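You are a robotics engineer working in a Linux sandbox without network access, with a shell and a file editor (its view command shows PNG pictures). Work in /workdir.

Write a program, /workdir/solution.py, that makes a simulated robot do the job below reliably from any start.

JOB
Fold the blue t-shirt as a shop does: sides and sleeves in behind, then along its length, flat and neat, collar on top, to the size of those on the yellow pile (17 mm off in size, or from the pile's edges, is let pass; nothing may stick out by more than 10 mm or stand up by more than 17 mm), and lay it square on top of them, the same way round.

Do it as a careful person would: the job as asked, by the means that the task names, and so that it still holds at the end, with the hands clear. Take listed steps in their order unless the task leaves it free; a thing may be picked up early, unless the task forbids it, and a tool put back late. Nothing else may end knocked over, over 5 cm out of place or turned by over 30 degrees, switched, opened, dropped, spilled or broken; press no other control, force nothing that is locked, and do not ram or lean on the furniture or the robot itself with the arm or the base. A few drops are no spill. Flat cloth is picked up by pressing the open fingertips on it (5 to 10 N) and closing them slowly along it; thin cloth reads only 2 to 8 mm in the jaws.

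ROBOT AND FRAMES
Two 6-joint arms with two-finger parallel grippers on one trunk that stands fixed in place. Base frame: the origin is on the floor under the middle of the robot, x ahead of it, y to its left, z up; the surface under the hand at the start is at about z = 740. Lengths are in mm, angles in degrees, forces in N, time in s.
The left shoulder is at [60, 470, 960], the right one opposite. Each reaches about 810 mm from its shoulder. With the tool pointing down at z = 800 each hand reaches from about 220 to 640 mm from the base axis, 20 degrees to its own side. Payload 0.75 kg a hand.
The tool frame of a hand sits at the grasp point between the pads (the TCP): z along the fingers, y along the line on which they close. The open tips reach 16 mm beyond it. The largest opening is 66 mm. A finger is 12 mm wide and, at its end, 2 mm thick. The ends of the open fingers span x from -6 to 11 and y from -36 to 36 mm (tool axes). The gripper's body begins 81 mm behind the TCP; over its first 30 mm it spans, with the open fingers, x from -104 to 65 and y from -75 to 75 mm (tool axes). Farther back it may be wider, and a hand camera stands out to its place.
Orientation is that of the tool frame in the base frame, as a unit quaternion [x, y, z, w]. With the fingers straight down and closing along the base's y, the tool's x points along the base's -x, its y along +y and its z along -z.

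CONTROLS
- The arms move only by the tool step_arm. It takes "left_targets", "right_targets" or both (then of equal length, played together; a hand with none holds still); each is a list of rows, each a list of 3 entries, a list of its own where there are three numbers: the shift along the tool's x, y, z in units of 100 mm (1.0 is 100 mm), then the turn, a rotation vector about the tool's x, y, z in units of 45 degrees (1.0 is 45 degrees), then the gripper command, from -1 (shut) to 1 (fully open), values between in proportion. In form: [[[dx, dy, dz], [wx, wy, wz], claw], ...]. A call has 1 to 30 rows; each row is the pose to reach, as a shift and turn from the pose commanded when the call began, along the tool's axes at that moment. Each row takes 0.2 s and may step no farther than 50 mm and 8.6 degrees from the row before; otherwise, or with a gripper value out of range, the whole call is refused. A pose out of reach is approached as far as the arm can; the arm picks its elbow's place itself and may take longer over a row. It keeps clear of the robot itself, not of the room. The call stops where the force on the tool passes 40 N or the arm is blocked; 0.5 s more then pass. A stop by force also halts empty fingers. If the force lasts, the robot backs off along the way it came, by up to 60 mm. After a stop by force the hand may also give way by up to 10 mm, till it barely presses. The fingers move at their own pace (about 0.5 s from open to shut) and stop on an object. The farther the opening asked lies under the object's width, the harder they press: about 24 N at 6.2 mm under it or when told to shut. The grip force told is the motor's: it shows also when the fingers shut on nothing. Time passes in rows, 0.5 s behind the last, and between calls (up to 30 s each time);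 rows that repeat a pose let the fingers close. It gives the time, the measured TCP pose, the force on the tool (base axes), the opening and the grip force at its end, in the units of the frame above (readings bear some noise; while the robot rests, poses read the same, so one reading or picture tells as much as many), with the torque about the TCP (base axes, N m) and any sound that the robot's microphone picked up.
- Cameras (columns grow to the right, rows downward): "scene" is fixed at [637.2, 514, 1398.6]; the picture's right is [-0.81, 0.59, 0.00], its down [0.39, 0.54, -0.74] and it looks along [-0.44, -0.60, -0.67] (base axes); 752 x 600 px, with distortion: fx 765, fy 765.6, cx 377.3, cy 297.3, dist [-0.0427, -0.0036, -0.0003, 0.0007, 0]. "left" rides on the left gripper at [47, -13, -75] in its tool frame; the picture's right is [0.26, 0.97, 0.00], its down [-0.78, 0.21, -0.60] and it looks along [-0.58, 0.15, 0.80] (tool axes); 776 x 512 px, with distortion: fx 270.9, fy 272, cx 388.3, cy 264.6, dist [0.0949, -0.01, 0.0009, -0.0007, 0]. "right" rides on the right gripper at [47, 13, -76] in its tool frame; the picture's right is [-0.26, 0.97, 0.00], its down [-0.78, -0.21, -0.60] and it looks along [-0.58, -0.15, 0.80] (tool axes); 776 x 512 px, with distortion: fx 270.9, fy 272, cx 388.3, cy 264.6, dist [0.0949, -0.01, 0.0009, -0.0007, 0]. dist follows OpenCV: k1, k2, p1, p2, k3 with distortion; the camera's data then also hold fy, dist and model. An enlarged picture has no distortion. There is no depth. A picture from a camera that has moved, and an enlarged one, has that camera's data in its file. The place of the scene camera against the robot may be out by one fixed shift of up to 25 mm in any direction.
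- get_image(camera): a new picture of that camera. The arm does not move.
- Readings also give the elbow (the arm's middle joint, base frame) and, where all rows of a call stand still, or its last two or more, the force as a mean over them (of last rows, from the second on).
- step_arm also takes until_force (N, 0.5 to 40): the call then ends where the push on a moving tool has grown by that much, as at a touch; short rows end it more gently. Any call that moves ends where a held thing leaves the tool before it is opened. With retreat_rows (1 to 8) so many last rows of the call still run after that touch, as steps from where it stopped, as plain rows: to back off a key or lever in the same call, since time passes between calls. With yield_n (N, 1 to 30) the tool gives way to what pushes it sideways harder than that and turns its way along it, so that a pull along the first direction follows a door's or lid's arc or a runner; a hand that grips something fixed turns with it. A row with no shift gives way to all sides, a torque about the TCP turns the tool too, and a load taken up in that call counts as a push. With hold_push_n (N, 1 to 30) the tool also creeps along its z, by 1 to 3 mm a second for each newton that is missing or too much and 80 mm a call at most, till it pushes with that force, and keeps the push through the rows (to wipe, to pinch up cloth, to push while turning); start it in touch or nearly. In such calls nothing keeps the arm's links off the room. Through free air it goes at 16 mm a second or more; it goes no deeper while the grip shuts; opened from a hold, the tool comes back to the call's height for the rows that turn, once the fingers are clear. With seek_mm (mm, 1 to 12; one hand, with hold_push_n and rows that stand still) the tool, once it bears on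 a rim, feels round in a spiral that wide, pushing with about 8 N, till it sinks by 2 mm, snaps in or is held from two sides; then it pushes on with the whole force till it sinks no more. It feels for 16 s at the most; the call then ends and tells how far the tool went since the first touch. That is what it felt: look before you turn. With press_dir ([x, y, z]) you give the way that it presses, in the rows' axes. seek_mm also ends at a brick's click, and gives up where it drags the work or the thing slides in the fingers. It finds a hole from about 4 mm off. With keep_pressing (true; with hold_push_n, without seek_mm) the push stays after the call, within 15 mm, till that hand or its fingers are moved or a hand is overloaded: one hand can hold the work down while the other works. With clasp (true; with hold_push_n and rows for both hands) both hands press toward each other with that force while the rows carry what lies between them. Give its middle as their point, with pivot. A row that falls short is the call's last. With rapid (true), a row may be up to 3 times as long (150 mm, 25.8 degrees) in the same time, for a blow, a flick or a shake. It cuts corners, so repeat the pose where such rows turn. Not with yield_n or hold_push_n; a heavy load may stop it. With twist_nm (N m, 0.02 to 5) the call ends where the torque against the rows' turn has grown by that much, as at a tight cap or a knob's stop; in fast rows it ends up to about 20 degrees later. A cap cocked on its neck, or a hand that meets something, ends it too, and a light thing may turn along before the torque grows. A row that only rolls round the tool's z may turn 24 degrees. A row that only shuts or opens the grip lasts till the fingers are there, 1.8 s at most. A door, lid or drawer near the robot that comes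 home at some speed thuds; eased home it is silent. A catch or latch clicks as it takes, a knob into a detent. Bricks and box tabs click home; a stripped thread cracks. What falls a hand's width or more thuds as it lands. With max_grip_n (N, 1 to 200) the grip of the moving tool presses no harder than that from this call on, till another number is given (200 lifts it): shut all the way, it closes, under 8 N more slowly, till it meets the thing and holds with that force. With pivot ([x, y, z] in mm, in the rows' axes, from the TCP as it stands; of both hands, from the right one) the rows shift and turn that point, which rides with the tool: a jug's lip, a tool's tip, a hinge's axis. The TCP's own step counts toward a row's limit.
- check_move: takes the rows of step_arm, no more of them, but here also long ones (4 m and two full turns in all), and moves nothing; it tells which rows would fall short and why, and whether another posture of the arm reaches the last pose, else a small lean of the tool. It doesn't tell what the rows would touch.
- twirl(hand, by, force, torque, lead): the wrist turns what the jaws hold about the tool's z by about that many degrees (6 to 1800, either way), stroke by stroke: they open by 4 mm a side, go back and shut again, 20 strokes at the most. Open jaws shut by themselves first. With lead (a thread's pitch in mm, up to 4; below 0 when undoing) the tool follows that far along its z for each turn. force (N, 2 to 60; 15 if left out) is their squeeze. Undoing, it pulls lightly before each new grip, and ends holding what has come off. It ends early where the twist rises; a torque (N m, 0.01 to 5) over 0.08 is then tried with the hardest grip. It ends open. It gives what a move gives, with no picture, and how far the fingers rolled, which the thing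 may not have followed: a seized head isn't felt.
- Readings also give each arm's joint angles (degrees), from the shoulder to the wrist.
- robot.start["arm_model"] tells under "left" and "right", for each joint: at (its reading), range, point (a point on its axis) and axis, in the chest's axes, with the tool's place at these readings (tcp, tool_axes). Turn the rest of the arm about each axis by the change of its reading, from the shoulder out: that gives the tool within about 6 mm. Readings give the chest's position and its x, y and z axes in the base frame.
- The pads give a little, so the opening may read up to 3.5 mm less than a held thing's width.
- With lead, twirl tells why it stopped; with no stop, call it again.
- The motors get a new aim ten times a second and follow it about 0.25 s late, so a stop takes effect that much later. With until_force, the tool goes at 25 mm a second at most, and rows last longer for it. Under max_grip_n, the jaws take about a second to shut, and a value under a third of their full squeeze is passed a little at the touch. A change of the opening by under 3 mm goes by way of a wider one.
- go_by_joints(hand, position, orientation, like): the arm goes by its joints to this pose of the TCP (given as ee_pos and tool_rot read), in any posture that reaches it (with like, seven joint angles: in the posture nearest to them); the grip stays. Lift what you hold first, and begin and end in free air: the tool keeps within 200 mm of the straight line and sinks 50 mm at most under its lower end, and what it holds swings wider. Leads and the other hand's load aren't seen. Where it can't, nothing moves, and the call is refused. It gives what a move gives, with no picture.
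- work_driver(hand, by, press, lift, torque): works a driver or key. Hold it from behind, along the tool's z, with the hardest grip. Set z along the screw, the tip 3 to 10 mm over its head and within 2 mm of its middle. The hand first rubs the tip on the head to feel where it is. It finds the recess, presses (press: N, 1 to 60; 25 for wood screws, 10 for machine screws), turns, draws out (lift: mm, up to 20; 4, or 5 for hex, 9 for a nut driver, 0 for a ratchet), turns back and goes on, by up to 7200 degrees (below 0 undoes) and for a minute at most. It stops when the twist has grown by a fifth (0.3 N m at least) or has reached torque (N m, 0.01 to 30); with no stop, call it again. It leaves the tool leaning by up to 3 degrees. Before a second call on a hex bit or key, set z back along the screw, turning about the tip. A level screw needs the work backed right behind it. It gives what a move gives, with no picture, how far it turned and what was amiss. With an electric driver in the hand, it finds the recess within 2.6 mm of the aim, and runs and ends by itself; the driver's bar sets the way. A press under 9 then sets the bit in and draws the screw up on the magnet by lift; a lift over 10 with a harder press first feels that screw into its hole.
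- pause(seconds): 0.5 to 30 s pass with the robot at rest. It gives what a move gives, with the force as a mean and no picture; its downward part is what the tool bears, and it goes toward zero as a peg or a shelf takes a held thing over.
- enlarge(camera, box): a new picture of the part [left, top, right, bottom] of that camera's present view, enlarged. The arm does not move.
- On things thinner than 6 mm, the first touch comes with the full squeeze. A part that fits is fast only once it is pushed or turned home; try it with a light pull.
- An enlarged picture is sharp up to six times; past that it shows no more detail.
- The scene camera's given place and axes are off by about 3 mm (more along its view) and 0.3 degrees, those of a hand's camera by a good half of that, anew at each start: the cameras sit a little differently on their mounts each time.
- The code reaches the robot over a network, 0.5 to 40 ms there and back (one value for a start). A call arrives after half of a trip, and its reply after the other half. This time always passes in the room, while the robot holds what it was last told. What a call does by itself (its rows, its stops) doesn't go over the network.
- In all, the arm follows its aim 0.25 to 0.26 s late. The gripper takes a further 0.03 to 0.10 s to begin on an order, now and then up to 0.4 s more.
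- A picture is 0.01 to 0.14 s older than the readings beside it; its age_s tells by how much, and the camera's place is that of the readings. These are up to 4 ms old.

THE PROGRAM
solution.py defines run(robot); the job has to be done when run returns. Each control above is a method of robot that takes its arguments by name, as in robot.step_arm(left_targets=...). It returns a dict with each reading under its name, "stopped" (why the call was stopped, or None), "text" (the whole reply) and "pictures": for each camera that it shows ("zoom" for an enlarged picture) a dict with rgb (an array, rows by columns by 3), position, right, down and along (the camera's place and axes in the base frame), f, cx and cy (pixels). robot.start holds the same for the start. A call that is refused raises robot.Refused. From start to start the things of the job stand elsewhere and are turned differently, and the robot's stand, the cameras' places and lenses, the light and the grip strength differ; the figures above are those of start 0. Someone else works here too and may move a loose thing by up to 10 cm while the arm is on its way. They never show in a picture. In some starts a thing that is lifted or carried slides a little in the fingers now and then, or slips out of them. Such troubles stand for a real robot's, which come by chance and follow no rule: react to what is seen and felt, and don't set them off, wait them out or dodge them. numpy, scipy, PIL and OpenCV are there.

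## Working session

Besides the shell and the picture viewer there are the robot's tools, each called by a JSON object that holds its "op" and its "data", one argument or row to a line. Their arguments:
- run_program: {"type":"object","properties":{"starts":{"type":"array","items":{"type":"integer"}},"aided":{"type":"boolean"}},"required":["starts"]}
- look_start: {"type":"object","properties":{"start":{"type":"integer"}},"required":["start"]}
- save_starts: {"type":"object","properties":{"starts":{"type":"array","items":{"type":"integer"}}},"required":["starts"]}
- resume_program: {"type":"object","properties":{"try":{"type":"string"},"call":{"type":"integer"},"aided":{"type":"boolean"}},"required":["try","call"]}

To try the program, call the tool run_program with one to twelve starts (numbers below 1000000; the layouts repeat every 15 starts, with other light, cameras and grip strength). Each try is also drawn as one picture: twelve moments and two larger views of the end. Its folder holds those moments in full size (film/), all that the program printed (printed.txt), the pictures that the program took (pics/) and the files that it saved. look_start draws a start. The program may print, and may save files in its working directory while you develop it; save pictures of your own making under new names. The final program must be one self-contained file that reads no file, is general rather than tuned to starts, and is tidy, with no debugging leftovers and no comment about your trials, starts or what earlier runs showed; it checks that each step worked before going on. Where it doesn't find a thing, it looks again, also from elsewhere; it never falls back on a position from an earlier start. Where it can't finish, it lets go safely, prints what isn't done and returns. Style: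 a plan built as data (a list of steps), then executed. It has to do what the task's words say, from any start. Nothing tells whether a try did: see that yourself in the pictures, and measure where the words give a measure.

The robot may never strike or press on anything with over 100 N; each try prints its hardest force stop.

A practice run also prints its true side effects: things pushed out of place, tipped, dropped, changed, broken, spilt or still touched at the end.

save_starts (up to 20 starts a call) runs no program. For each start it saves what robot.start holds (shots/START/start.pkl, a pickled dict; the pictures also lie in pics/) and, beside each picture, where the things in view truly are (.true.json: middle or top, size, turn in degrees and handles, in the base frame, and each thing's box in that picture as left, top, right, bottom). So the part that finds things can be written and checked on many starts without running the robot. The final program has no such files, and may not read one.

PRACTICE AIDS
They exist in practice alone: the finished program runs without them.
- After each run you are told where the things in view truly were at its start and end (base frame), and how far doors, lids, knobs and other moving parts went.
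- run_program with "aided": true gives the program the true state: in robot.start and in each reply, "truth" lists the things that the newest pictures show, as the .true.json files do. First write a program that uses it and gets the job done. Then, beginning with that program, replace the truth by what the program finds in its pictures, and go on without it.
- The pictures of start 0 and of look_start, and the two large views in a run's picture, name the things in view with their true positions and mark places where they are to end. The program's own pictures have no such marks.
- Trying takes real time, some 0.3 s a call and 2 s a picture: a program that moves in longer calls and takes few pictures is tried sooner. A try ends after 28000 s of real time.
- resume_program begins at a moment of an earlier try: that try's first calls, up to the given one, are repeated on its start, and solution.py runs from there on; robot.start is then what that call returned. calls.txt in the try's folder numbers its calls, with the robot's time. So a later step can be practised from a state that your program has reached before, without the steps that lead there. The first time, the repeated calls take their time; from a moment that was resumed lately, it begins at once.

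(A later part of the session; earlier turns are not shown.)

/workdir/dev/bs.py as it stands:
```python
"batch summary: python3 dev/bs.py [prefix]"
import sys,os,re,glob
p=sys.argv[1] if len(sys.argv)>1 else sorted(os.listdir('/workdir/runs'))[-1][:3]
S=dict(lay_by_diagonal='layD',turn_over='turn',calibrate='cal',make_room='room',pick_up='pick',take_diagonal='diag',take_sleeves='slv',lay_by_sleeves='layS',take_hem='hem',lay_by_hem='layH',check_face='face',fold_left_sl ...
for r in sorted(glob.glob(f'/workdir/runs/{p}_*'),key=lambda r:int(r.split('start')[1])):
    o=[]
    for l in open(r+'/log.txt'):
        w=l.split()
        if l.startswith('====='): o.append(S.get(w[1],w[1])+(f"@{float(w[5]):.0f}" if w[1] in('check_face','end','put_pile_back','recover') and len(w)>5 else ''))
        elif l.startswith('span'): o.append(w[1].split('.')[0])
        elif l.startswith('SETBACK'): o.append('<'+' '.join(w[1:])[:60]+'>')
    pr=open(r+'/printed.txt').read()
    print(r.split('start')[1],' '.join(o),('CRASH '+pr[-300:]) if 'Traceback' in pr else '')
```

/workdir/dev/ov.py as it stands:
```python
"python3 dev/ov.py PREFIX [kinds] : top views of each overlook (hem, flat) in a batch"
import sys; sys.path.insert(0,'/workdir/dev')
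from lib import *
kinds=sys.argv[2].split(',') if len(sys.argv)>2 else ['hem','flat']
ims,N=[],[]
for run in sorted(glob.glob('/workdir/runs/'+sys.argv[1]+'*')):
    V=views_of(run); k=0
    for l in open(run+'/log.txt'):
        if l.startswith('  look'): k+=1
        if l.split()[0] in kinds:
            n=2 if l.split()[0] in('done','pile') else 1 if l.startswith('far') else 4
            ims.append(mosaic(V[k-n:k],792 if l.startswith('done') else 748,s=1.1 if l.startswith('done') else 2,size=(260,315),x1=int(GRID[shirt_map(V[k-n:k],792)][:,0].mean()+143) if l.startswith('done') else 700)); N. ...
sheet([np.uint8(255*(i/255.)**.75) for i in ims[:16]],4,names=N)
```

{"op": "run_program", "data": {
  "starts": [60,62,63,65,71,73],
  "aided": true
}}

```text
start 60: the program ran to its end; ended at 276 s after 161 calls; force stops 0; side effects: boat tee is still touched; picture: runs/106_start60/film.png
truly, at the start (base frame, mm): blue t-shirt middle [482.0, 110.0, 768.0], its own corners (two of the hem, then the upper outer ends) [[515.0, 40.0, 742.0], [441.0, 100.0, 741.0], [560.0, 149.0, 741.0], [531.0, 112.0, 776.0]], the middle of its top edge [524.0, 123.0, 769.0], 22% lying open; folded yellow t-shirt middle [415.0, 335.0, 771.0], turned -86.0 degrees; folded yellow t-shirt middle [428.0, 342.0, 750.0], turned -89.0 degrees; red tape gun middle [589.0, -256.0, 769.0], turned 10.0 degrees; brown carton left bottom flap middle [305.0, -405.0, 749.0], turned to 0.0 degrees (shut 90.0, open 0.0); brown carton left wall middle [395.0, -405.0, 749.0], turned to 2.0 degrees (shut 90.0, open 0.0)
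truly, at the end (base frame, mm): blue t-shirt middle [373.0, -8.0, 816.0], its own corners (two of the hem, then the upper outer ends) [[348.0, 102.0, 1042.0], [373.0, 118.0, 782.0], [246.0, -229.0, 745.0], [484.0, 136.0, 741.0]], the middle of its top edge [465.0, -110.0, 742.0], 45% lying open; brown carton left bottom flap middle [305.0, -405.0, 749.0], turned to 0.0 degrees (shut 90.0, open 0.0); brown carton left wall middle [395.0, -405.0, 749.0], turned to 2.0 degrees (shut 90.0, open 0.0); brown carton front bottom flap middle [301.0, -440.0, 742.0], turned to 0.0 degrees (shut 90.0, open 0.0); brown carton middle [395.0, -440.0, 742.0], turned -90.0 degrees; folded yellow t-shirt middle [415.0, 335.0, 771.0], turned -86.0 degrees; brown carton left top flap middle [485.0, -405.0, 749.0], turned to 0.0 degrees (shut 90.0, open 0.0); folded yellow t-shirt middle [428.0, 342.0, 750.0], turned -89.0 degrees; brown carton front top flap middle [489.0, -440.0, 742.0], turned to 0.0 degrees (shut 90.0, open 0.0); red tape gun middle [589.0, -256.0, 769.0], turned 10.0 degrees
truly, parts that move: brown carton left bottom flap turns from 90 (shut) to 0 (open) degrees: 0 at the start, 0 to 0 on the way, 0 at the end; brown carton left wall turns from 90 (shut) to 0 (open) degrees: 2 at the start, 2 to 2 on the way, 2 at the end; brown carton front bottom flap turns from 90 (shut) to 0 (open) degrees: 0 at the start, 0 to 0 on the way, 0 at the end; brown carton left top flap turns from 90 (shut) to 0 (open) degrees: 0 at the start, 0 to 0 on the way, 0 at the end; brown carton front top flap turns from 90 (shut) to 0 (open) degrees: 0 at the start, 0 to 0 on the way, 0 at the end; brown carton back wall turns from 90 (shut) to 0 (open) degrees: 178 at the start, 178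 to 178 on the way, 178 at the end; brown carton back top flap turns from 90 (shut) to 0 (open) degrees: 0 at the start, 0 to 0 on the way, 0 at the end; brown carton back bottom flap turns from 90 (shut) to 0 (open) degrees: 0 at the start, 0 to 0 on the way, 0 at the end
Could not hold it by both sleeves: the loose sleeve is not drawn out.
Could not hold it by a hem corner and the opposite sleeve: the cloth slipped out of the fingers.
Could not lay the loose sleeve out: the cloth slipped out of the fingers.

start 62: the program ran to its end; ended at 287 s after 223 calls; force stops 0; side effects: tee pile was pushed out of place; picture: runs/106_start62/film.png
truly, at the start (base frame, mm): blue t-shirt middle [495.0, -80.0, 768.0], its own corners (two of the hem, then the upper outer ends) [[566.0, -112.0, 742.0], [470.0, -114.0, 741.0], [529.0, 0.0, 741.0], [531.0, -46.0, 776.0]], the middle of its top edge [519.0, -42.0, 769.0], 22% lying open; folded yellow t-shirt middle [524.0, 155.0, 771.0], turned -79.0 degrees; folded yellow t-shirt middle [534.0, 167.0, 750.0], turned -82.0 degrees; red tape gun middle [589.0, -456.0, 769.0], turned 10.0 degrees
truly, at the end (base frame, mm): blue t-shirt middle [430.0, -24.0, 751.0], its own corners (two of the hem, then the upper outer ends) [[217.0, 15.0, 742.0], [235.0, -122.0, 742.0], [517.0, -53.0, 741.0], [558.0, 39.0, 741.0]], the middle of its top edge [622.0, -16.0, 742.0], 48% lying open; folded yellow t-shirt middle [561.0, 279.0, 771.0], turned -105.0 degrees; folded yellow t-shirt middle [560.0, 263.0, 750.0], turned -101.0 degrees; door lever middle [822.0, 511.0, 1021.0], turned to -0.0 degrees (shut 0.0, open 40.0)
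truly, parts that move: door lever turns from 0 (shut) to 40 (open) degrees: -0 at the start, -0 to -0 on the way, -0 at the end; brown carton left wall turns from 90 (shut) to 0 (open) degrees: 2 at the start, 2 to 2 on the way, 2 at the end; brown carton left top flap turns from 90 (shut) to 0 (open) degrees: 0 at the start, 0 to 0 on the way, 0 at the end; brown carton left bottom flap turns from 90 (shut) to 0 (open) degrees: 0 at the start, 0 to 0 on the way, 0 at the end; brown carton front top flap turns from 90 (shut) to 0 (open) degrees: 0 at the start, 0 to 0 on the way, 0 at the end; brown carton front bottom flap turns from 90 (shut) to 0 (open) degrees: 0 at the start, 0 to 0 on the way, 0 at the end; light switch rocker turns from -7 (shut) to 7 (open) degrees: 7 at the start, 7 to 7 on the way, 7 at the end
Could not bring the pile within reach of both hands: no hand can push the pile.
Could not bring the pile within reach of both hands: no hand can push the pile.
Could not bring the pile within reach of both hands: no hand can push the pile.

start 63: the program ran to its end; ended at 513 s after 312 calls; force stops 0; side effects: none; picture: runs/106_start63/film.png
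truly, at the start (base frame, mm): blue t-shirt middle [310.0, 40.0, 768.0], its own corners (two of the hem, then the upper outer ends) [[369.0, -10.0, 742.0], [276.0, 15.0, 741.0], [365.0, 108.0, 741.0], [354.0, 63.0, 776.0]], the middle of its top edge [343.0, 70.0, 769.0], 22% lying open; folded yellow t-shirt middle [398.0, 260.0, 771.0], turned -103.0 degrees; folded yellow t-shirt middle [407.0, 259.0, 750.0], turned -105.0 degrees; red tape gun middle [489.0, -356.0, 769.0], turned 10.0 degrees
truly, at the end (base frame, mm): blue t-shirt middle [381.0, 275.0, 796.0], its own corners (two of the hem, then the upper outer ends) [[468.0, 315.0, 783.0], [471.0, 212.0, 790.0], [450.0, 262.0, 789.0], [437.0, 310.0, 803.0]], the middle of its top edge [493.0, 289.0, 783.0], 29% lying open; folded yellow t-shirt middle [393.0, 273.0, 771.0], turned -85.0 degrees; red tape gun middle [489.0, -356.0, 769.0], turned 10.0 degrees; folded yellow t-shirt middle [409.0, 267.0, 750.0], turned -89.0 degrees; brown carton left wall middle [295.0, -505.0, 749.0], turned to 2.0 degrees (shut 90.0, open 0.0); brown carton left top flap middle [385.0, -505.0, 749.0], turned to 0.0 degrees (shut 90.0, open 0.0); brown carton left bottom flap middle [205.0, -505.0, 749.0], turned to 0.0 degrees (shut 90.0, open 0.0); brown carton middle [295.0, -540.0, 742.0], turned -90.0 degrees; brown carton front top flap middle [389.0, -540.0, 742.0], turned to 0.0 degrees (shut 90.0, open 0.0); brown carton front bottom flap middle [201.0, -540.0, 742.0], turned to 0.0 degrees (shut 90.0, open 0.0)
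truly, parts that move: brown carton left wall turns from 90 (shut) to 0 (open) degrees: 2 at the start, 2 to 2 on the way, 2 at the end; brown carton left top flap turns from 90 (shut) to 0 (open) degrees: 0 at the start, 0 to 0 on the way, 0 at the end; brown carton left bottom flap turns from 90 (shut) to 0 (open) degrees: 0 at the start, 0 to 0 on the way, 0 at the end; brown carton front top flap turns from 90 (shut) to 0 (open) degrees: 0 at the start, 0 to 0 on the way, 0 at the end; brown carton front bottom flap turns from 90 (shut) to 0 (open) degrees: 0 at the start, 0 to 0 on the way, 0 at the end; door lever turns from 0 (shut) to 40 (open) degrees: -0 at the start, -0 to -0 on the way, -0 at the end; light switch rocker turns from -7 (shut) to 7 (open) degrees: 7 at the start, 7 to 7 on the way, 7 at the end; brown carton back wall turns from 90 (shut) to 0 (open) degrees: 178 at the start, 178 to 178 on the way, 178 at the end
Could not hold it by both hem corners: the hem does not lie spread out.
Not done: the folded shirt lies on the pile, but does not match its edges.

start 65: the program ran to its end; ended at 370 s after 237 calls; force stops 0; side effects: none; picture: runs/106_start65/film.png
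truly, at the start (base frame, mm): blue t-shirt middle [418.0, -138.0, 768.0], its own corners (two of the hem, then the upper outer ends) [[481.0, -182.0, 742.0], [386.0, -167.0, 741.0], [466.0, -66.0, 741.0], [460.0, -111.0, 776.0]], the middle of its top edge [448.0, -105.0, 769.0], 22% lying open; folded yellow t-shirt middle [433.0, 138.0, 771.0], turned -85.0 degrees; folded yellow t-shirt middle [445.0, 145.0, 750.0], turned -88.0 degrees; red tape gun middle [539.0, -506.0, 769.0], turned 10.0 degrees; brown carton left top flap middle [435.0, -655.0, 749.0], turned to 0.0 degrees (shut 90.0, open 0.0); brown carton left wall middle [345.0, -655.0, 749.0], turned to 2.0 degrees (shut 90.0, open 0.0); brown carton left bottom flap middle [255.0, -655.0, 749.0], turned to 0.0 degrees (shut 90.0, open 0.0); brown carton front top flap middle [439.0, -690.0, 742.0], turned to 0.0 degrees (shut 90.0, open 0.0); brown carton middle [345.0, -690.0, 742.0], turned -90.0 degrees; brown carton front bottom flap middle [251.0, -690.0, 742.0], turned to 0.0 degrees (shut 90.0, open 0.0)
truly, at the end (base frame, mm): blue t-shirt middle [397.0, 141.0, 795.0], its own corners (two of the hem, then the upper outer ends) [[495.0, 197.0, 791.0], [471.0, 25.0, 767.0], [446.0, 108.0, 790.0], [444.0, 129.0, 787.0]], the middle of its top edge [510.0, 148.0, 788.0], 30% lying open; folded yellow t-shirt middle [397.0, 148.0, 771.0], turned -90.0 degrees; folded yellow t-shirt middle [411.0, 149.0, 750.0], turned -92.0 degrees; red tape gun middle [539.0, -506.0, 769.0], turned 10.0 degrees
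truly, parts that move: brown carton left top flap turns from 90 (shut) to 0 (open) degrees: 0 at the start, 0 to 0 on the way, 0 at the end; brown carton left wall turns from 90 (shut) to 0 (open) degrees: 2 at the start, 2 to 2 on the way, 2 at the end; brown carton left bottom flap turns from 90 (shut) to 0 (open) degrees: 0 at the start, 0 to 0 on the way, 0 at the end; brown carton front top flap turns from 90 (shut) to 0 (open) degrees: 0 at the start, 0 to 0 on the way, 0 at the end; brown carton front bottom flap turns from 90 (shut) to 0 (open) degrees: 0 at the start, 0 to 0 on the way, 0 at the end; door lever turns from 0 (shut) to 40 (open) degrees: -0 at the start, -0 to -0 on the way, -0 at the end; light switch rocker turns from -7 (shut) to 7 (open) degrees: 7 at the start, 7 to 7 on the way, 7 at the end
Not done: the folded shirt lies on the pile, but does not match its edges.

start 71: the program ran to its end; ended at 311 s after 196 calls; force stops 0; side effects: tee pile was pushed out of place; picture: runs/106_start71/film.png
truly, at the start (base frame, mm): blue t-shirt middle [532.0, -141.0, 768.0], its own corners (two of the hem, then the upper outer ends) [[594.0, -188.0, 742.0], [500.0, -169.0, 741.0], [583.0, -71.0, 741.0], [575.0, -116.0, 776.0]], the middle of its top edge [563.0, -110.0, 769.0], 22% lying open; folded yellow t-shirt middle [426.0, 100.0, 771.0], turned -81.0 degrees; folded yellow t-shirt middle [438.0, 111.0, 750.0], turned -84.0 degrees; red tape gun middle [639.0, -506.0, 769.0], turned 10.0 degrees; brown carton left bottom flap middle [355.0, -655.0, 749.0], turned to 0.0 degrees (shut 90.0, open 0.0); brown carton left wall middle [445.0, -655.0, 749.0], turned to 2.0 degrees (shut 90.0, open 0.0)
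truly, at the end (base frame, mm): blue t-shirt middle [519.0, -143.0, 756.0], its own corners (two of the hem, then the upper outer ends) [[571.0, -264.0, 759.0], [338.0, -267.0, 759.0], [587.0, -291.0, 741.0], [595.0, 43.0, 747.0]], the middle of its top edge [585.0, -46.0, 742.0], 36% lying open; folded yellow t-shirt middle [447.0, 206.0, 771.0], turned -89.0 degrees; folded yellow t-shirt middle [455.0, 202.0, 750.0], turned -90.0 degrees
truly, parts that move: brown carton left bottom flap turns from 90 (shut) to 0 (open) degrees: 0 at the start, 0 to 0 on the way, 0 at the end; brown carton left wall turns from 90 (shut) to 0 (open) degrees: 2 at the start, 2 to 2 on the way, 2 at the end; light switch rocker turns from -7 (shut) to 7 (open) degrees: 7 at the start, 7 to 7 on the way, 7 at the end; brown carton left top flap turns from 90 (shut) to 0 (open) degrees: 0 at the start, 0 to 0 on the way, 0 at the end; brown carton front top flap turns from 90 (shut) to 0 (open) degrees: 0 at the start, 0 to 0 on the way, 0 at the end
Could not hold it by both hem corners: the hem does not lie spread out.
Could not hold it by both hem corners: the hem does not lie spread out.

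start 73: the program ran to its end; ended at 429 s after 279 calls; force stops 0; side effects: none; picture: runs/106_start73/film.png
truly, at the start (base frame, mm): blue t-shirt middle [424.0, -88.0, 768.0], its own corners (two of the hem, then the upper outer ends) [[466.0, -154.0, 742.0], [384.0, -103.0, 741.0], [496.0, -40.0, 741.0], [473.0, -80.0, 776.0]], the middle of its top edge [464.0, -70.0, 769.0], 22% lying open; folded yellow t-shirt middle [476.0, 224.0, 771.0], turned -97.0 degrees; folded yellow t-shirt middle [486.0, 221.0, 750.0], turned -99.0 degrees; red tape gun middle [539.0, -406.0, 769.0], turned 10.0 degrees; brown carton left wall middle [345.0, -555.0, 749.0], turned to 2.0 degrees (shut 90.0, open 0.0); brown carton left top flap middle [435.0, -555.0, 749.0], turned to 0.0 degrees (shut 90.0, open 0.0)
truly, at the end (base frame, mm): blue t-shirt middle [468.0, 202.0, 798.0], its own corners (two of the hem, then the upper outer ends) [[559.0, 237.0, 789.0], [550.0, 133.0, 796.0], [497.0, 182.0, 799.0], [534.0, 240.0, 801.0]], the middle of its top edge [583.0, 200.0, 783.0], 25% lying open; folded yellow t-shirt middle [475.0, 215.0, 771.0], turned -92.0 degrees; folded yellow t-shirt middle [476.0, 213.0, 750.0], turned -93.0 degrees; red tape gun middle [539.0, -406.0, 769.0], turned 10.0 degrees; brown carton left wall middle [345.0, -555.0, 749.0], turned to 2.0 degrees (shut 90.0, open 0.0); brown carton left bottom flap middle [255.0, -555.0, 749.0], turned to 0.0 degrees (shut 90.0, open 0.0); brown carton left top flap middle [435.0, -555.0, 749.0], turned to 0.0 degrees (shut 90.0, open 0.0)
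truly, parts that move: brown carton left wall turns from 90 (shut) to 0 (open) degrees: 2 at the start, 2 to 2 on the way, 2 at the end; brown carton left top flap turns from 90 (shut) to 0 (open) degrees: 0 at the start, 0 to 0 on the way, 0 at the end; brown carton left bottom flap turns from 90 (shut) to 0 (open) degrees: 0 at the start, 0 to 0 on the way, 0 at the end; door lever turns from 0 (shut) to 40 (open) degrees: -0 at the start, -0 to -0 on the way, -0 at the end; brown carton front top flap turns from 90 (shut) to 0 (open) degrees: 0 at the start, 0 to 0 on the way, 0 at the end; brown carton front bottom flap turns from 90 (shut) to 0 (open) degrees: 0 at the start, 0 to 0 on the way, 0 at the end; light switch rocker turns from -7 (shut) to 7 (open) degrees: 7 at the start, 7 to 7 on the way, 7 at the end
Not done: the folded shirt lies on the pile, but does not match its edges.
```

```bash
cd /workdir; python3 dev/bs.py; for s in 60 62 63 65 71 73; do echo "== $s"; grep -h "^sleeves\|^hem\|^flat\|^done\|^peek diag\|^peek done\|^tuck\|^half" runs/106_start$s/log.txt | sed 's/array//g; s/  */ /g' | cut -c1-260; done; python3 dev/ov.py 106 flat,done
```

```text
60 cal room pick diag 342 457 layD slv <the loose sleeve is not drawn out> room pick diag 223 <the cloth slipped out of the fingers> diag None 243 None 463 layD <the cloth slipped out of the fingers> diag 
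62 cal room pick diag 344 468 layD slv layS hem turn lay_flat check_flat tuck_right check_right tuck_left check_strip draw <no hand can push the pile> check_strip draw <no hand can push the pile> check_strip draw <no hand can push the pile> room pick 
63 cal room pick diag 380 421 layD slv layS hem <the hem does not lie spread out> room pick diag 294 423 layD slv layS hem turn lay_flat check_flat tuck_right check_right tuck_left check_strip draw lay check_packet back@495 end@513 
65 cal room pick diag 328 448 layD slv layS hem turn lay_flat check_flat tuck_right check_right tuck_left check_strip draw lay check_packet back@350 end@370 
71 cal room pick diag 341 None 455 layD slv layS hem <the hem does not lie spread out> room pick diag 475 425 layD slv layS hem <the hem does not lie spread out> room pick 
73 cal room pick diag 306 426 layD slv layS hem turn lay_flat check_flat tuck_right check_right tuck_left check_strip draw lay check_packet back@357 end@429 
== 60
== 62
peek diag [([ 298., 126., 1152.]), ([ 295., -260., 1158.])] [[[280.0, 170.0, 746.0], [483.0, -32.0, 746.0], [278.0, -331.0, 745.0], [511.0, 50.0, 741.0]], [450.0, -205.0, 742.0], 779.0] []
sleeves left {'left': (117.8), 'right': (76.4)} {'left': ([512.9, 48.6]), 'right': ([ 270.3, -334.2])}
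hem {'left': ([296.5, 66.6]), 'right': ([ 305.4, -242. ])} 308.6 1.6 print 1424.0
flat 193.0 [432. 380.] collar -35.9 1372.0 left [143, 143, 142, 140, 136, 159, 164, 127] right [-178, -176, -178, -178, -180, -196, -214, -163]
tuck [ 590. -114. 740.] [ 222. -106. 740.]
flat 201.0 [428. 316.] collar -64.0 1376.0 left [124, 124, 125, 124, 123, 155, 154, 105] right [-152, -118, -118, -118, -120, -124, -126, -128]
tuck [600. 38. 740.] [226. 29. 740.]
flat 199.0 [430. 200.] collar -55.9 1272.0 left [38, 43, 46, 48, 48, 46, 49, 58] right [-138, -110, -112, -114, -112, -112, -110, -108]
flat 199.0 [430. 198.] collar -55.9 1212.0 left [38, 42, 46, 48, 48, 44, 48, 58] right [-138, -110, -112, -114, -112, -112, -110, -108]
flat 199.0 [430. 198.] collar -55.9 1248.0 left [37, 43, 46, 48, 46, 44, 48, 58] right [-138, -110, -112, -114, -112, -112, -110, -108]
== 63
peek diag [([ 294., 126., 1153.]), ([ 296., -215., 1154.])] [[[282.0, 139.0, 748.0], [457.0, -58.0, 742.0], [281.0, -341.0, 741.0], [290.0, 128.0, 757.0]], [386.0, -113.0, 742.0], 780.0] [([403.0, 287.0], -91.0)]
sleeves left {'left': (53.7), 'right': (38.9)} {'left': ([451.2, -52.6]), 'right': ([ 261. , -343.5])}
hem {'left': ([209.1, -39.5]), 'right': ([209.7, -63.1])} 23.6 1.2 print 0.0
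peek diag [([ 295., 125., 1152.]), ([ 296., -212., 1153.])] [[[274.0, 138.0, 743.0], [496.0, -68.0, 746.0], [247.0, -304.0, 753.0], [538.0, 42.0, 742.0]], [465.0, -213.0, 742.0], 782.0] [([403.0, 287.0], -91.0)]
sleeves left {'left': (146.7), 'right': (96.7)} {'left': ([538.2, 43.9]), 'right': ([ 250.6, -319.6])}
hem {'left': ([290.9, 123. ]), 'right': ([ 291.3, -185.5])} 308.5 0.0 print 1096.0
flat 199.0 [436. 408.] collar -7.9 1116.0 left [148, 152, 152, 152, 152, 191, 196, 125] right [-172, -170, -170, -168, -170, -184, -208, -165]
tuck [606. -86. 740.] [ 228. -101. 740.]
flat 203.0 [440. 316.] collar -43.9 1016.0 left [125, 132, 134, 134, 136, 188, 188, 120] right [-119, -106, -104, -102, -100, -100, -96, -94]
tuck [600. 70. 740.] [230. 67. 740.]
flat 199.0 [444. 202.] collar -41.9 1064.0 left [74, 80, 81, 80, 79, 78, 82, 80] right [-116, -102, -104, -102, -100, -96, -92, -89]
half 61.0 1.5
done [-2. -8.] [228. 206.] far,left,near,right [-7.6 -1. -2. 15. ] widths [174, 182, 192, 200, 202]
peek done [([ 333., 231., 1114.]), ([ 330., -298., 1074.])] [[[484.0, 218.0, 784.0], [475.0, 117.0, 790.0], [460.0, 168.0, 789.0], [452.0, 217.0, 803.0]], [504.0, 189.0, 783.0], 819.0] [([403.0, 190.0], -91.0)]
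== 65
peek diag [([ 296., 125., 1152.]), ([ 296., -290., 1159.])] [[[491.0, -168.0, 753.0], [255.0, -371.0, 760.0], [529.0, -258.0, 741.0], [289.0, 128.0, 742.0]], [491.0, -22.0, 744.0], 771.0] [([433.0, 207.0], -88.0)]
sleeves right {'left': (97.5), 'right': (143.3)} {'left': ([281.9, 121.9]), 'right': ([ 546.7, -262.7])}
hem {'left': ([306.3, 4.4]), 'right': ([ 332.7, -294.4])} 299.9 5.0 print 1164.0
flat 193.0 [438. 346.] collar -25.9 2664.0 left [128, 120, 114, 108, 108, 109, 111, 108] right [-180, -178, -180, -182, -182, -211, -214, -170]
tuck [ 600. -104. 740.] [ 218. -120.5 740. ]
flat 199.0 [436. 250.] collar -60.0 992.0 left [112, 113, 111, 110, 110, 108, 111, 93] right [-128, -122, -118, -117, -116, -118, -118, -115]
tuck [602. 48. 740.] [226. 51. 740.]
flat 197.0 [442. 202.] collar -56.0 840.0 left [50, 54, 56, 58, 60, 61, 66, 69] right [-123, -116, -114, -115, -114, -112, -112, -106]
half 56.5 2.0
done [ 10. -11.] [230. 226.] far,left,near,right [ 5. 6. -11. 26.] widths [194, 194, 200, 220, 204]
peek done [([ 316., 220., 1131.]), ([ 329., -299., 1075.])] [[[491.0, 230.0, 791.0], [466.0, 57.0, 768.0], [442.0, 141.0, 790.0], [440.0, 162.0, 787.0]], [506.0, 180.0, 788.0], 821.0] [([393.0, 180.0], -91.0)]
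== 71
peek diag [([ 298., 124., 1154.]), ([ 294., -288., 1160.])] [[[271.0, -353.0, 742.0], [445.0, -146.0, 742.0], [270.0, 117.0, 741.0], [320.0, -321.0, 772.0]], [415.0, -86.0, 754.0], 787.0] [([447.0, 206.0], -89.0)]
sleeves right {'left': (49.6), 'right': (51.6)} {'left': ([258.9, 121.2]), 'right': ([ 449.5, -161. ])}
hem {'left': ([321.7, -78. ]), 'right': ([ 402.2, -284.6])} 221.7 21.2 print 468.0
peek diag [([ 297., 126., 1152.]), ([ 296., -290., 1159.])] [[[474.0, -160.0, 757.0], [268.0, -330.0, 745.0], [498.0, -149.0, 741.0], [321.0, 102.0, 755.0]], [408.0, 74.0, 746.0], 788.0] [([447.0, 206.0], -89.0)]
sleeves right {'left': (74.1), 'right': (91.8)} {'left': ([271.4, 107. ]), 'right': ([ 500.5, -157. ])}
hem {'left': ([ 337.7, -263.6]), 'right': ([ 338.5, -277. ])} 13.4 3.5 print 0.0
== 73
peek diag [([ 295., 125., 1152.]), ([ 296., -237., 1158.])] [[[476.0, -142.0, 749.0], [254.0, -326.0, 751.0], [509.0, -115.0, 741.0], [313.0, 128.0, 741.0]], [366.0, 89.0, 742.0], 790.0] []
sleeves right {'left': (74.4), 'right': (108.3)} {'left': ([239.3, 124.9]), 'right': ([ 518., -128.])}
hem {'left': ([386.4, 104.5]), 'right': ([ 342.7, -184.9])} 292.6 -8.5 print 904.0
flat 197.0 [422. 370.] collar 12.0 964.0 left [154, 152, 149, 146, 145, 156, 169, 140] right [-153, -154, -154, -152, -152, -182, -185, -115]
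tuck [590. -66. 740.] [232. -89. 740.]
flat 187.0 [436. 258.] collar -11.9 936.0 left [152, 152, 148, 146, 144, 149, 161, 164] right [-83, -78, -78, -78, -76, -76, -76, -74]
tuck [590. 90. 740.] [224. 99. 740.]
flat 189.0 [444. 184.] collar -11.9 716.0 left [88, 94, 94, 92, 90, 92, 92, 92] right [-84, -71, -74, -74, -70, -68, -62, -57]
half 51.8 1.3
done [ 1.7 -15.9] [224.8 181.4] far,left,near,right [ -1.5 -19.8 -6.3 10.2] widths [162, 166, 166, 170, 178]
peek done [([ 314., 234., 1116.]), ([ 331., -300., 1074.])] [[[468.0, 221.0, 789.0], [458.0, 117.0, 796.0], [405.0, 167.0, 799.0], [443.0, 225.0, 801.0]], [491.0, 184.0, 783.0], 823.0] [([385.0, 201.0], -93.0)]
```

View /workdir/view/a.png

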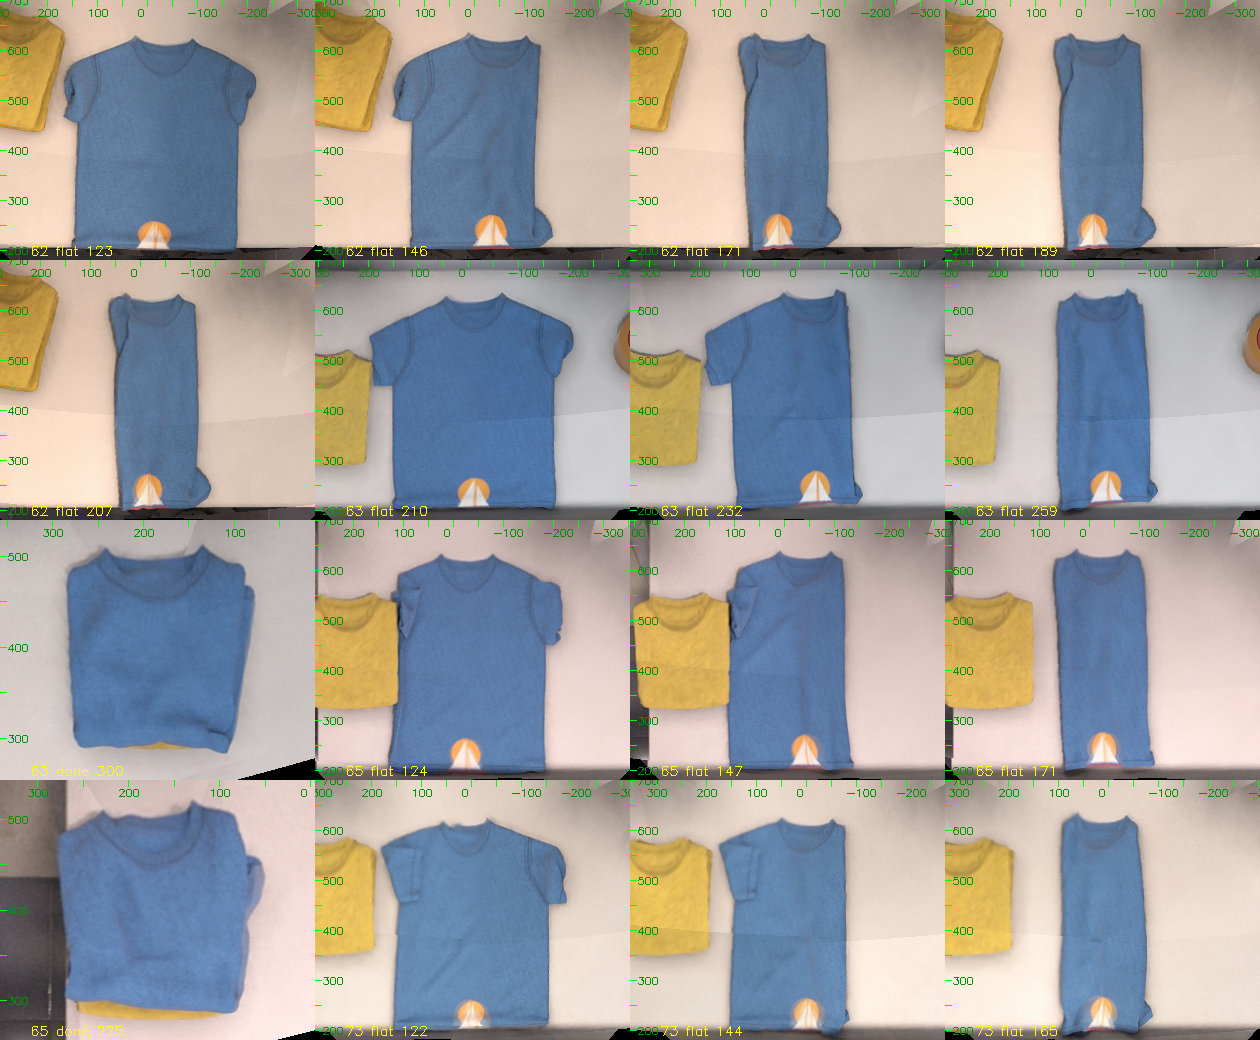

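```bash
cd /workdir; cat dev/sc.py dev/cl.sh; for s in 62 63 73; do grep -n "^peek\|^=====" runs/106_start$s/log.txt | awk '/peek/{k++; if($2=="up"||$2=="hung"||$2=="behind"||$2=="laid")printf "%s:%d ",$2,k} END{print ""}'; ls runs/106_start$s/pics/*scene.png | wc -l; done; sed -n '/===== tuck_right/,/===== check_strip/p' runs/106_start63/log.txt | grep -v "look\|truth" | sed 's/array//g; s/  */ /g' | cut -c1-200
```

```text
"python3 dev/sc.py RUN [scene idx list] [hand idx list] z : scene pictures + top views"
import sys; sys.path.insert(0,'/workdir/dev')
from lib import *
run='/workdir/runs/'+sys.argv[1]
fs=sorted(glob.glob(run+'/pics/*scene.png'))
idx=[i for i in eval(sys.argv[2]) if -len(fs)<=i<len(fs)]
def crop(im):
    l=np.log(im+6.); m=ndimage.binary_opening(l[...,2]-l[...,0]>.55,iterations=2); r,c=np.nonzero(m)
    if len(r)<50 or os.environ.get('FULL'): return cv2.resize(im,(420,335),interpolation=cv2.INTER_AREA)
    r0=int(np.clip(np.median(r)-190,0,im.shape[0]-335)); c0=int(np.clip(np.median(c)-210,0,im.shape[1]-420)); return im[r0:r0+335,c0:c0+420]
ims=[crop(load(fs[i])['rgb']) for i in idx]
N=[os.path.basename(fs[i]) for i in idx]
if len(sys.argv)>3 and sys.argv[3]:
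    V=views_of(run)
    for g in eval(sys.argv[3]):
        if not -len(V)<=g[0]<len(V): continue
        vs=[V[i] for i in g]; z=float(sys.argv[4]) if len(sys.argv)>4 else 750
        ims.append(mosaic(vs,z)); N.append(vs[0].n)
if not ims: ims=[cv2.resize(np.array(Image.open(sorted(glob.glob(run+'/film/*.png'))[-1]).convert('RGB'))[:,70:570],(420,335))]
sheet([np.uint8(255*(i/255.)**.75) for i in ims],min(3,len(ims)),names=N+['end'])
#!/bin/bash
sed 's/array//g; s/\.0\b//g; s/\.,/,/g; s/\.\]/]/g; s/  */ /g; s/(\[/[/g; s/\])/]/g; s/, /,/g' | cut -c1-${1:-200}
up:9 up:11 
22
up:14 up:16 hung:21 behind:22 laid:23 
27
up:9 up:11 hung:20 behind:21 laid:22 
32
===== tuck_right call 211 t 332.1
tuck [606. -86. 740.] [ 228. -101. 740.]
 t=335.6 r=1244 #212 r [596. -86. 827.] err [-4.2 2.3 -8.1] rot 1 w 64.7 F [-0.5, 0.2, 1.5] q [ 43. 54. 58. -38. 43. 63.]
 t=335.6 r=1244 #212 l [231. -99. 831.] err [ 3. 5.2 -10.6] rot 2 w 66.1 F [-3.7, 10.2, 0.4] q [-69. 60. 36. -12. 83. -95.]
 t=336.6 r=1244 #213 r [596. -86. 792.] err [-4.7 -0.6 -7.9] rot 0 w 64.7 F [0.0, 1.1, 2.3] q [ 43. 57. 58. -41. 40. 67.]
 t=336.6 r=1244 #213 l [231. -99. 796.] err [ 2. 3. -7.1] rot 2 w 66.1 F [1.4, -2.9, 0.1] q [-69. 62. 38. -12. 78. -94.]
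 t=337.9 r=1245 #214 r [601. -86. 815.] err [-10.5 -5. -29.5] rot 2 w 33.6 F [-1.7, -0.6, -1.5] q [ 43. 56. 56. -38. 42. 63.]
 t=337.9 r=1245 #214 l [ 229. -103. 818.] err [ 0.3 8.9 -20.8] rot 3 w 33.9 F [-0.8, 4.0, -1.0] q [-70. 62. 35. -12. 82. -95.]
 t=339.4 r=1249 #215 r [601. -86. 764.] err [-5.5 -1.1 -6.4] rot 1 w 33.6 F [-6.6, -5.5, 6.7] q [ 43. 61. 55. -42. 39. 68.]
 t=339.4 r=1249 #215 l [ 229. -103. 767.] err [ 1.9 3.6 -4.2] rot 2 w 33.9 F [-0.5, 2.5, 5.1] q [-70. 66. 37. -12. 76. -94.]
 t=340.2 r=1253 #216 r [601. -86. 760.] err [-3.2 -0.2 -2.3] rot 0 w 33.6 F [-7.0, -4.6, 7.9] q [ 43. 62. 55. -42. 38. 68.]
 t=340.2 r=1253 #216 l [ 229. -103. 763.] err [ 2.2 3. -0.2] rot 1 w 33.9 F [-1.1, 5.9, 7.8] q [-70. 66. 37. -12. 76. -94.]
 t=340.9 r=1257 #217 r [601. -86. 756.] err [-1.8 0.7 1.7] rot 1 w 33.6 F [-6.0, -5.9, 9.8] q [ 43. 62. 55. -42. 38. 69.]
 t=340.9 r=1257 #217 l [ 229. -103. 759.] err [2.2 2.1 2.8] rot 1 w 34.2 F [-3.2, 9.7, 12.1] q [-70. 67. 37. -12. 75. -94.]
pinch miss {'right': ([3.1, 1.4, 5.7]), 'left': ([ 0.2, -1.2, 5.9])}
 t=347.9 r=1298 #218 r [601. -86. 756.] err [-0.8 1.9 1.3] rot 1 w 5.9 F [-1.7, -0.8, 8.6] q [ 43. 62. 55. -42. 38. 69.]
 t=347.9 r=1298 #218 l [ 229. -103. 759.] err [1.2 0. 4. ] rot 1 w 5.0 F [-1.9, 6.9, 11.4] q [-70. 67. 37. -12. 75. -94.]
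widths [5.0, 5.9]
 t=351.5 r=1319 #219 r [598. 48. 892.] err [ -4.7 -1.8 -19.3] rot 2 w 2.8 F [-6.0, -6.3, 3.6] q [ 53. 65. 47. -106. 35. 145.]
 t=351.5 r=1319 #219 l [227. -16. 848.] err [ -1.5 4.5 -17.9] rot 3 w 1.7 F [3.8, -7.4, -1.9] q [-66. 38. 74. -13. 67. -89.]
peek up [([223., -12., 814.]), ([608., 52., 870.])] [[[208.0, 126.0, 743.0], [233.0, -54.0, 752.0], [561.0, -37.0, 747.0], [536.0, 166.0, 741.0]], [626.0, 58.0, 813.0], 883.0] [([403.0, 287.0], -91.0)
 t=354.3 r=1338 #221 r [601. -64. 800.] err [ -8.6 -1.7 -17.9] rot 1 w 2.8 F [-3.6, -2.8, 0.2] q [ 44. 61. 48. -37. 45. 62.]
 t=354.3 r=1338 #221 l [227. -87. 784.] err [ 1.3 7.1 -10.9] rot 2 w 1.7 F [-2.4, 9.3, 1.2] q [-69. 59. 48. -13. 73. -93.]
 t=356.0 r=1347 #222 r [610. -88. 781.] err [ -9.5 3.6 -18.5] rot 1 w 2.8 F [4.3, 4.8, 0.2] q [ 42. 61. 53. -39. 40. 64.]
 t=356.0 r=1347 #222 l [ 226. -110. 777.] err [ 3.4 8.9 -11.8] rot 2 w 1.7 F [-2.6, 9.8, 2.8] q [-70. 62. 43. -13. 70. -93.]
 t=367.1 r=1402 #223 l [ 226. -110. 779.] err [ 1. 6.6 -13.5] rot 2 w 28.3 F [-1.4, 5.9, 1.4] q [-70. 62. 43. -13. 70. -93.]
 t=367.1 r=1402 #223 r [610. -88. 783.] err [ -6.6 -1.7 -20.3] rot 1 w 28.0 F [0.3, 1.2, -0.2] q [ 42. 60. 53. -39. 40. 64.]
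 t=368.9 r=1409 #224 l [237. -99. 887.] err [ -6.2 6.1 -30.2] rot 4 w 28.3 F [0.6, -2.0, -2.6] q [-69. 54. 38. -12. 83. -95.]
 t=368.9 r=1409 #224 r [565. -90. 877.] err [ -1.3 -5.2 -28.4] rot 2 w 28.0 F [6.3, 5.5, -2.1] q [ 45. 44. 67. -38. 45. 65.]
 t=371.6 r=1411 #225 r [ 330. -300. 1100.] err [ 1.8 2.7 -7.4] rot 2 w 28.0 F [3.7, 2.6, 1.7] q [32. -7. 91. 0. 97. 32.]
 t=374.8 r=1413 #226 l [ 330. 300. 1100.] err [-0.7 -4.4 -5.4] rot 1 w 28.3 F [3.0, -2.3, 1.4] q [-32. -7. 91. 0. 97. -32.]
===== check_right call 226 t 374.8
 t=376.7 r=1414 #227 l [ 385. 165. 1180.] err [ 0.2 2. -9.6] rot 2 w 66.1 F [-3.5, 4.5, -5.8] q [-45. 11. 54. 5. 98. -24.]
 t=376.7 r=1414 #227 r [ 385. -175. 1180.] err [ 2.6 -1.3 -8.1] rot 2 w 66.1 F [-3.3, -3.4, -3.6] q [ 44. 11. 54. -4. 100. 23.]
 t=378.4 r=1417 #230 l [ 290. 165. 1180.] err [ 5.5 -1.3 -9. ] rot 1 w 66.1 F [2.4, -1.7, 1.7] q [-53. 11. 52. 0. 117. -33.]
 t=378.4 r=1417 #230 r [ 290. -175. 1180.] err [ 7.4 3. -11.3] rot 2 w 66.1 F [2.8, 3.1, 2.8] q [ 52. 9. 55. 0. 116. 32.]
peek flat [([ 295., 164., 1155.]), ([ 297., -172., 1153.])] [[[209.0, 125.0, 743.0], [230.0, -72.0, 742.0], [555.0, -56.0, 741.0], [537.0, 165.0, 741.0]], [628.0, -24.0, 742.0], 771.0] [([403.0, 287.0
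flat 203.0 [440. 316.] collar -43.9 1016.0 left [125, 132, 134, 134, 136, 188, 188, 120] right [-119, -106, -104, -102, -100, -100, -96, -94]
===== tuck_left call 233 t 378.4
tuck [600. 70. 740.] [230. 67. 740.]
 t=382.1 r=1422 #234 l [588. 70. 826.] err [ -6.5 3. -11.5] rot 2 w 66.1 F [-0.3, 0.3, 1.6] q [-47. 55. 60. 54. 42. -81.]
 t=382.1 r=1422 #234 r [233. 67. 831.] err [ 2.4 -5.6 -9. ] rot 1 w 66.1 F [-2.1, -6.4, 1.5] q [68. 56. 43. 11. 85. 66.]
 t=383.0 r=1423 #235 l [588. 70. 791.] err [ -8. 4.4 -13.2] rot 2 w 66.1 F [-4.0, 4.5, 2.5] q [-47. 59. 59. 57. 40. -85.]
 t=383.0 r=1423 #235 r [233. 67. 796.] err [ 3. -4.2 -5.7] rot 1 w 66.1 F [-0.2, 1.3, 1.0] q [68. 59. 45. 11. 81. 65.]
 t=384.3 r=1424 #236 l [596. 65. 819.] err [ -7.4 5.6 -24. ] rot 3 w 33.9 F [-3.9, 2.9, 0.0] q [-46. 58. 55. 52. 43. -79.]
 t=384.3 r=1424 #236 r [230. 71. 816.] err [ -0.2 -6.6 -13.6] rot 2 w 33.9 F [-3.3, -7.9, 0.9] q [69. 58. 42. 11. 84. 67.]
 t=385.9 r=1428 #237 l [596. 65. 768.] err [-4.2 1.5 -9.2] rot 1 w 33.9 F [-6.2, 6.3, 5.7] q [-46. 64. 54. 56. 41. -84.]
 t=385.9 r=1428 #237 r [230. 71. 765.] err [ 1.4 -3.1 -1.2] rot 1 w 33.9 F [-2.3, -7.8, 8.0] q [69. 63. 44. 11. 78. 65.]
 t=386.8 r=1433 #238 l [596. 65. 764.] err [-2.2 0.5 -4.7] rot 1 w 33.9 F [-6.1, 4.5, 7.1] q [-46. 64. 54. 57. 40. -85.]
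 t=387.5 r=1437 #239 l [596. 65. 760.] err [-1.2 0.2 -1.2] rot 0 w 33.9 F [-2.6, 2.6, 7.0] q [-46. 65. 53. 57. 40. -85.]
 t=388.2 r=1441 #240 l [596. 65. 756.] err [-0.6 -0.2 2.5] rot 0 w 33.9 F [-6.0, 5.2, 10.0] q [-46. 65. 53. 57. 40. -85.]
 t=389.0 r=1445 #241 r [230. 71. 761.] err [ 1.4 -1.5 2.3] rot 1 w 34.2 F [0.2, -1.3, 10.5] q [69. 63. 44. 11. 78. 65.]
pinch miss {'left': ([ 7.9, -5. , 8.6]), 'right': ([-1.6, 2.8, 8. ])}
 t=390.6 r=1453 #242 l [596. 65. 756.] err [ 0.9 -1. 2.6] rot 1 w 7.0 F [2.5, -2.5, 0.5] q [-46. 65. 53. 57. 40. -85.]
 t=390.6 r=1453 #242 r [230. 71. 761.] err [ 2. -0.2 3.2] rot 1 w 7.3 F [-1.6, -3.4, 3.0] q [69. 63. 44. 11. 78. 65.]
STOP stopped in row 4 (right hand): the held thing left the tool; the commanded pose is now the measured one ['stopped in row 4 (right hand): the held thing left the tool; the commanded pose is now th
 t=393.5 r=1469 #245 l [597. 64. 759.] err [-0.1 -0.5 -0.2] rot 0 w 3.1 F [-2.1, 0.2, 7.1] q [-46. 65. 53. 58. 40. -85.]
 t=393.5 r=1469 #245 r [233. 71. 765.] err [-0.5 -0.1 -1.4] rot 1 w 2.8 F [0.6, -0.9, 6.9] q [68. 63. 44. 11. 79. 65.]
widths [3.1, 2.8]
 t=396.9 r=1487 #246 l [593. -62. 892.] err [ -8.2 -2.4 -19.7] rot 2 w 3.1 F [-6.3, 5.1, 4.2] q [ -50. 62. 52. 121. 25. -140.]
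 t=396.9 r=1487 #246 r [229. -17. 848.] err [ -1.5 -3.3 -19.4] rot 3 w 2.8 F [3.5, 7.1, -2.6] q [65. 36. 78. 11. 71. 60.]
peek up [([598., -72., 869.]), ([224., -21., 813.])] [[[207.0, 1.0, 769.0], [232.0, -73.0, 742.0], [555.0, -56.0, 741.0], [562.0, 13.0, 746.0]], [631.0, -75.0, 798.0], 878.0] [([403.0, 287.0], -91.0)]
 t=399.5 r=1508 #248 l [594. 48. 799.] err [ -7.4 2. -26.3] rot 2 w 3.1 F [3.1, -3.3, -2.7] q [-48. 63. 49. 52. 45. -79.]
 t=399.5 r=1508 #248 r [229. 54. 784.] err [ 1.3 -6.4 -10.3] rot 2 w 2.8 F [-3.8, -8.3, 1.8] q [68. 56. 54. 11. 76. 64.]
 t=400.5 r=1514 #249 l [601. 72. 788.] err [ -8.5 -0.5 -25.4] rot 2 w 3.1 F [6.0, -7.5, -1.7] q [-45. 61. 55. 55. 41. -82.]
 t=400.5 r=1514 #249 r [228. 77. 776.] err [ 3.4 -6.2 -9.9] rot 2 w 2.8 F [-3.2, -9.4, 2.9] q [69. 63. 40. 11. 81. 66.]
 t=406.9 r=1547 #250 l [601. 72. 790.] err [ -7.8 1.6 -27.4] rot 2 w 28.6 F [6.3, -6.7, -3.7] q [-45. 61. 55. 55. 41. -82.]
 t=406.9 r=1547 #250 r [228. 77. 778.] err [ 2.1 -5. -12.8] rot 2 w 28.3 F [3.0, 5.1, 1.6] q [69. 63. 40. 11. 81. 66.]
 t=408.7 r=1554 #251 l [549. 72. 877.] err [ -2.1 5.7 -24.8] rot 2 w 28.6 F [5.4, -5.0, -3.1] q [-50. 44. 70. 54. 45. -83.]
 t=408.7 r=1554 #251 r [243. 78. 887.] err [ -3.8 -3.2 -13.9] rot 1 w 28.3 F [-2.3, -5.9, -0.7] q [ 68. 63. 19. 11. 102. 69.]
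 t=411.4 r=1556 #252 l [ 330. 300. 1100.] err [ 1.8 -2.6 -6. ] rot 1 w 28.6 F [3.0, -3.1, 1.8] q [-32. -7. 91. 0. 97. -32.]
 t=414.6 r=1558 #253 r [ 330. -300. 1100.] err [-0.3 4. -4.7] rot 2 w 28.3 F [4.1, 2.4, 2.1] q [32. -7. 91. 0. 97. 32.]
===== check_strip call 253 t 414.6
```

```bash
cd /workdir; sed -i "s/n=2 if/n=2 if/" dev/ov.py; python3 dev/ov.py 106 sleeves,hem; grep -h "^peek sleeves\|^peek spread" runs/106_start71/log.txt runs/106_start63/log.txt | dev/cl.sh 220; grep -A3 "^22[23] \|^218 " runs/106_start63/calls.txt | cut -c1-600
```

```text
peek sleeves [[ 241,72,1117],[ 243,-314,1129]] [[[269,-290,869],[247,-299,1109],[246,52,1114],[166,-171,861]],[232,-144,1114],1141] [[447,206],-89)]
peek spread [[ 297,126,1152],[ 296,-289,1158]] [[[398,-287,742],[594,-235,742],[538,44,741],[333,-152,756]],[554,-145,766],795] [[447,206],-89)]
peek sleeves [[ 236,68,1116],[ 239,-309,1127]] [[[230,-322,1133],[185,-286,860],[239,-301,1124],[244,81,1104]],[279,-44,1117],1146] [[447,206],-89)]
peek spread [[ 297,126,1152],[ 296,-290,1158]] [[[571,-264,759],[338,-267,759],[587,-291,741],[595,43,747]],[585,-46,742],796] [[447,206],-89)]
peek sleeves [[ 239,139,1122],[ 240,-234,1126]] [[[234,176,852],[251,139,1120],[243,-225,1126],[214,-30,741]],[213,-178,900],1138] [[403,287],-91)]
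peek spread [[ 298,125,1151],[ 296,-214,1155]] [[[396,191,742],[590,-26,742],[555,-244,756],[229,-36,741]],[407,-212,747],781] [[403,287],-91)]
peek sleeves [[ 243,152,1124],[ 243,-242,1129]] [[[245,122,790],[230,-184,795],[241,-252,1139],[247,150,1117]],[285,-51,998],1146] [[403,287],-91)]
peek spread [[ 297,125,1152],[ 295,-213,1156]] [[[290,125,742],[290,-184,748],[547,-281,749],[548,187,747]],[603,-49,742],772] [[403,287],-91)]
218 351.5 s step_arm
219 351.5 s get_image
220 354.3 s step_arm
221 356.0 s step_arm
222 367.1 s step_arm
223 368.9 s step_arm
224 371.6 s step_arm
225 374.8 s step_arm
226 376.7 s step_arm
```

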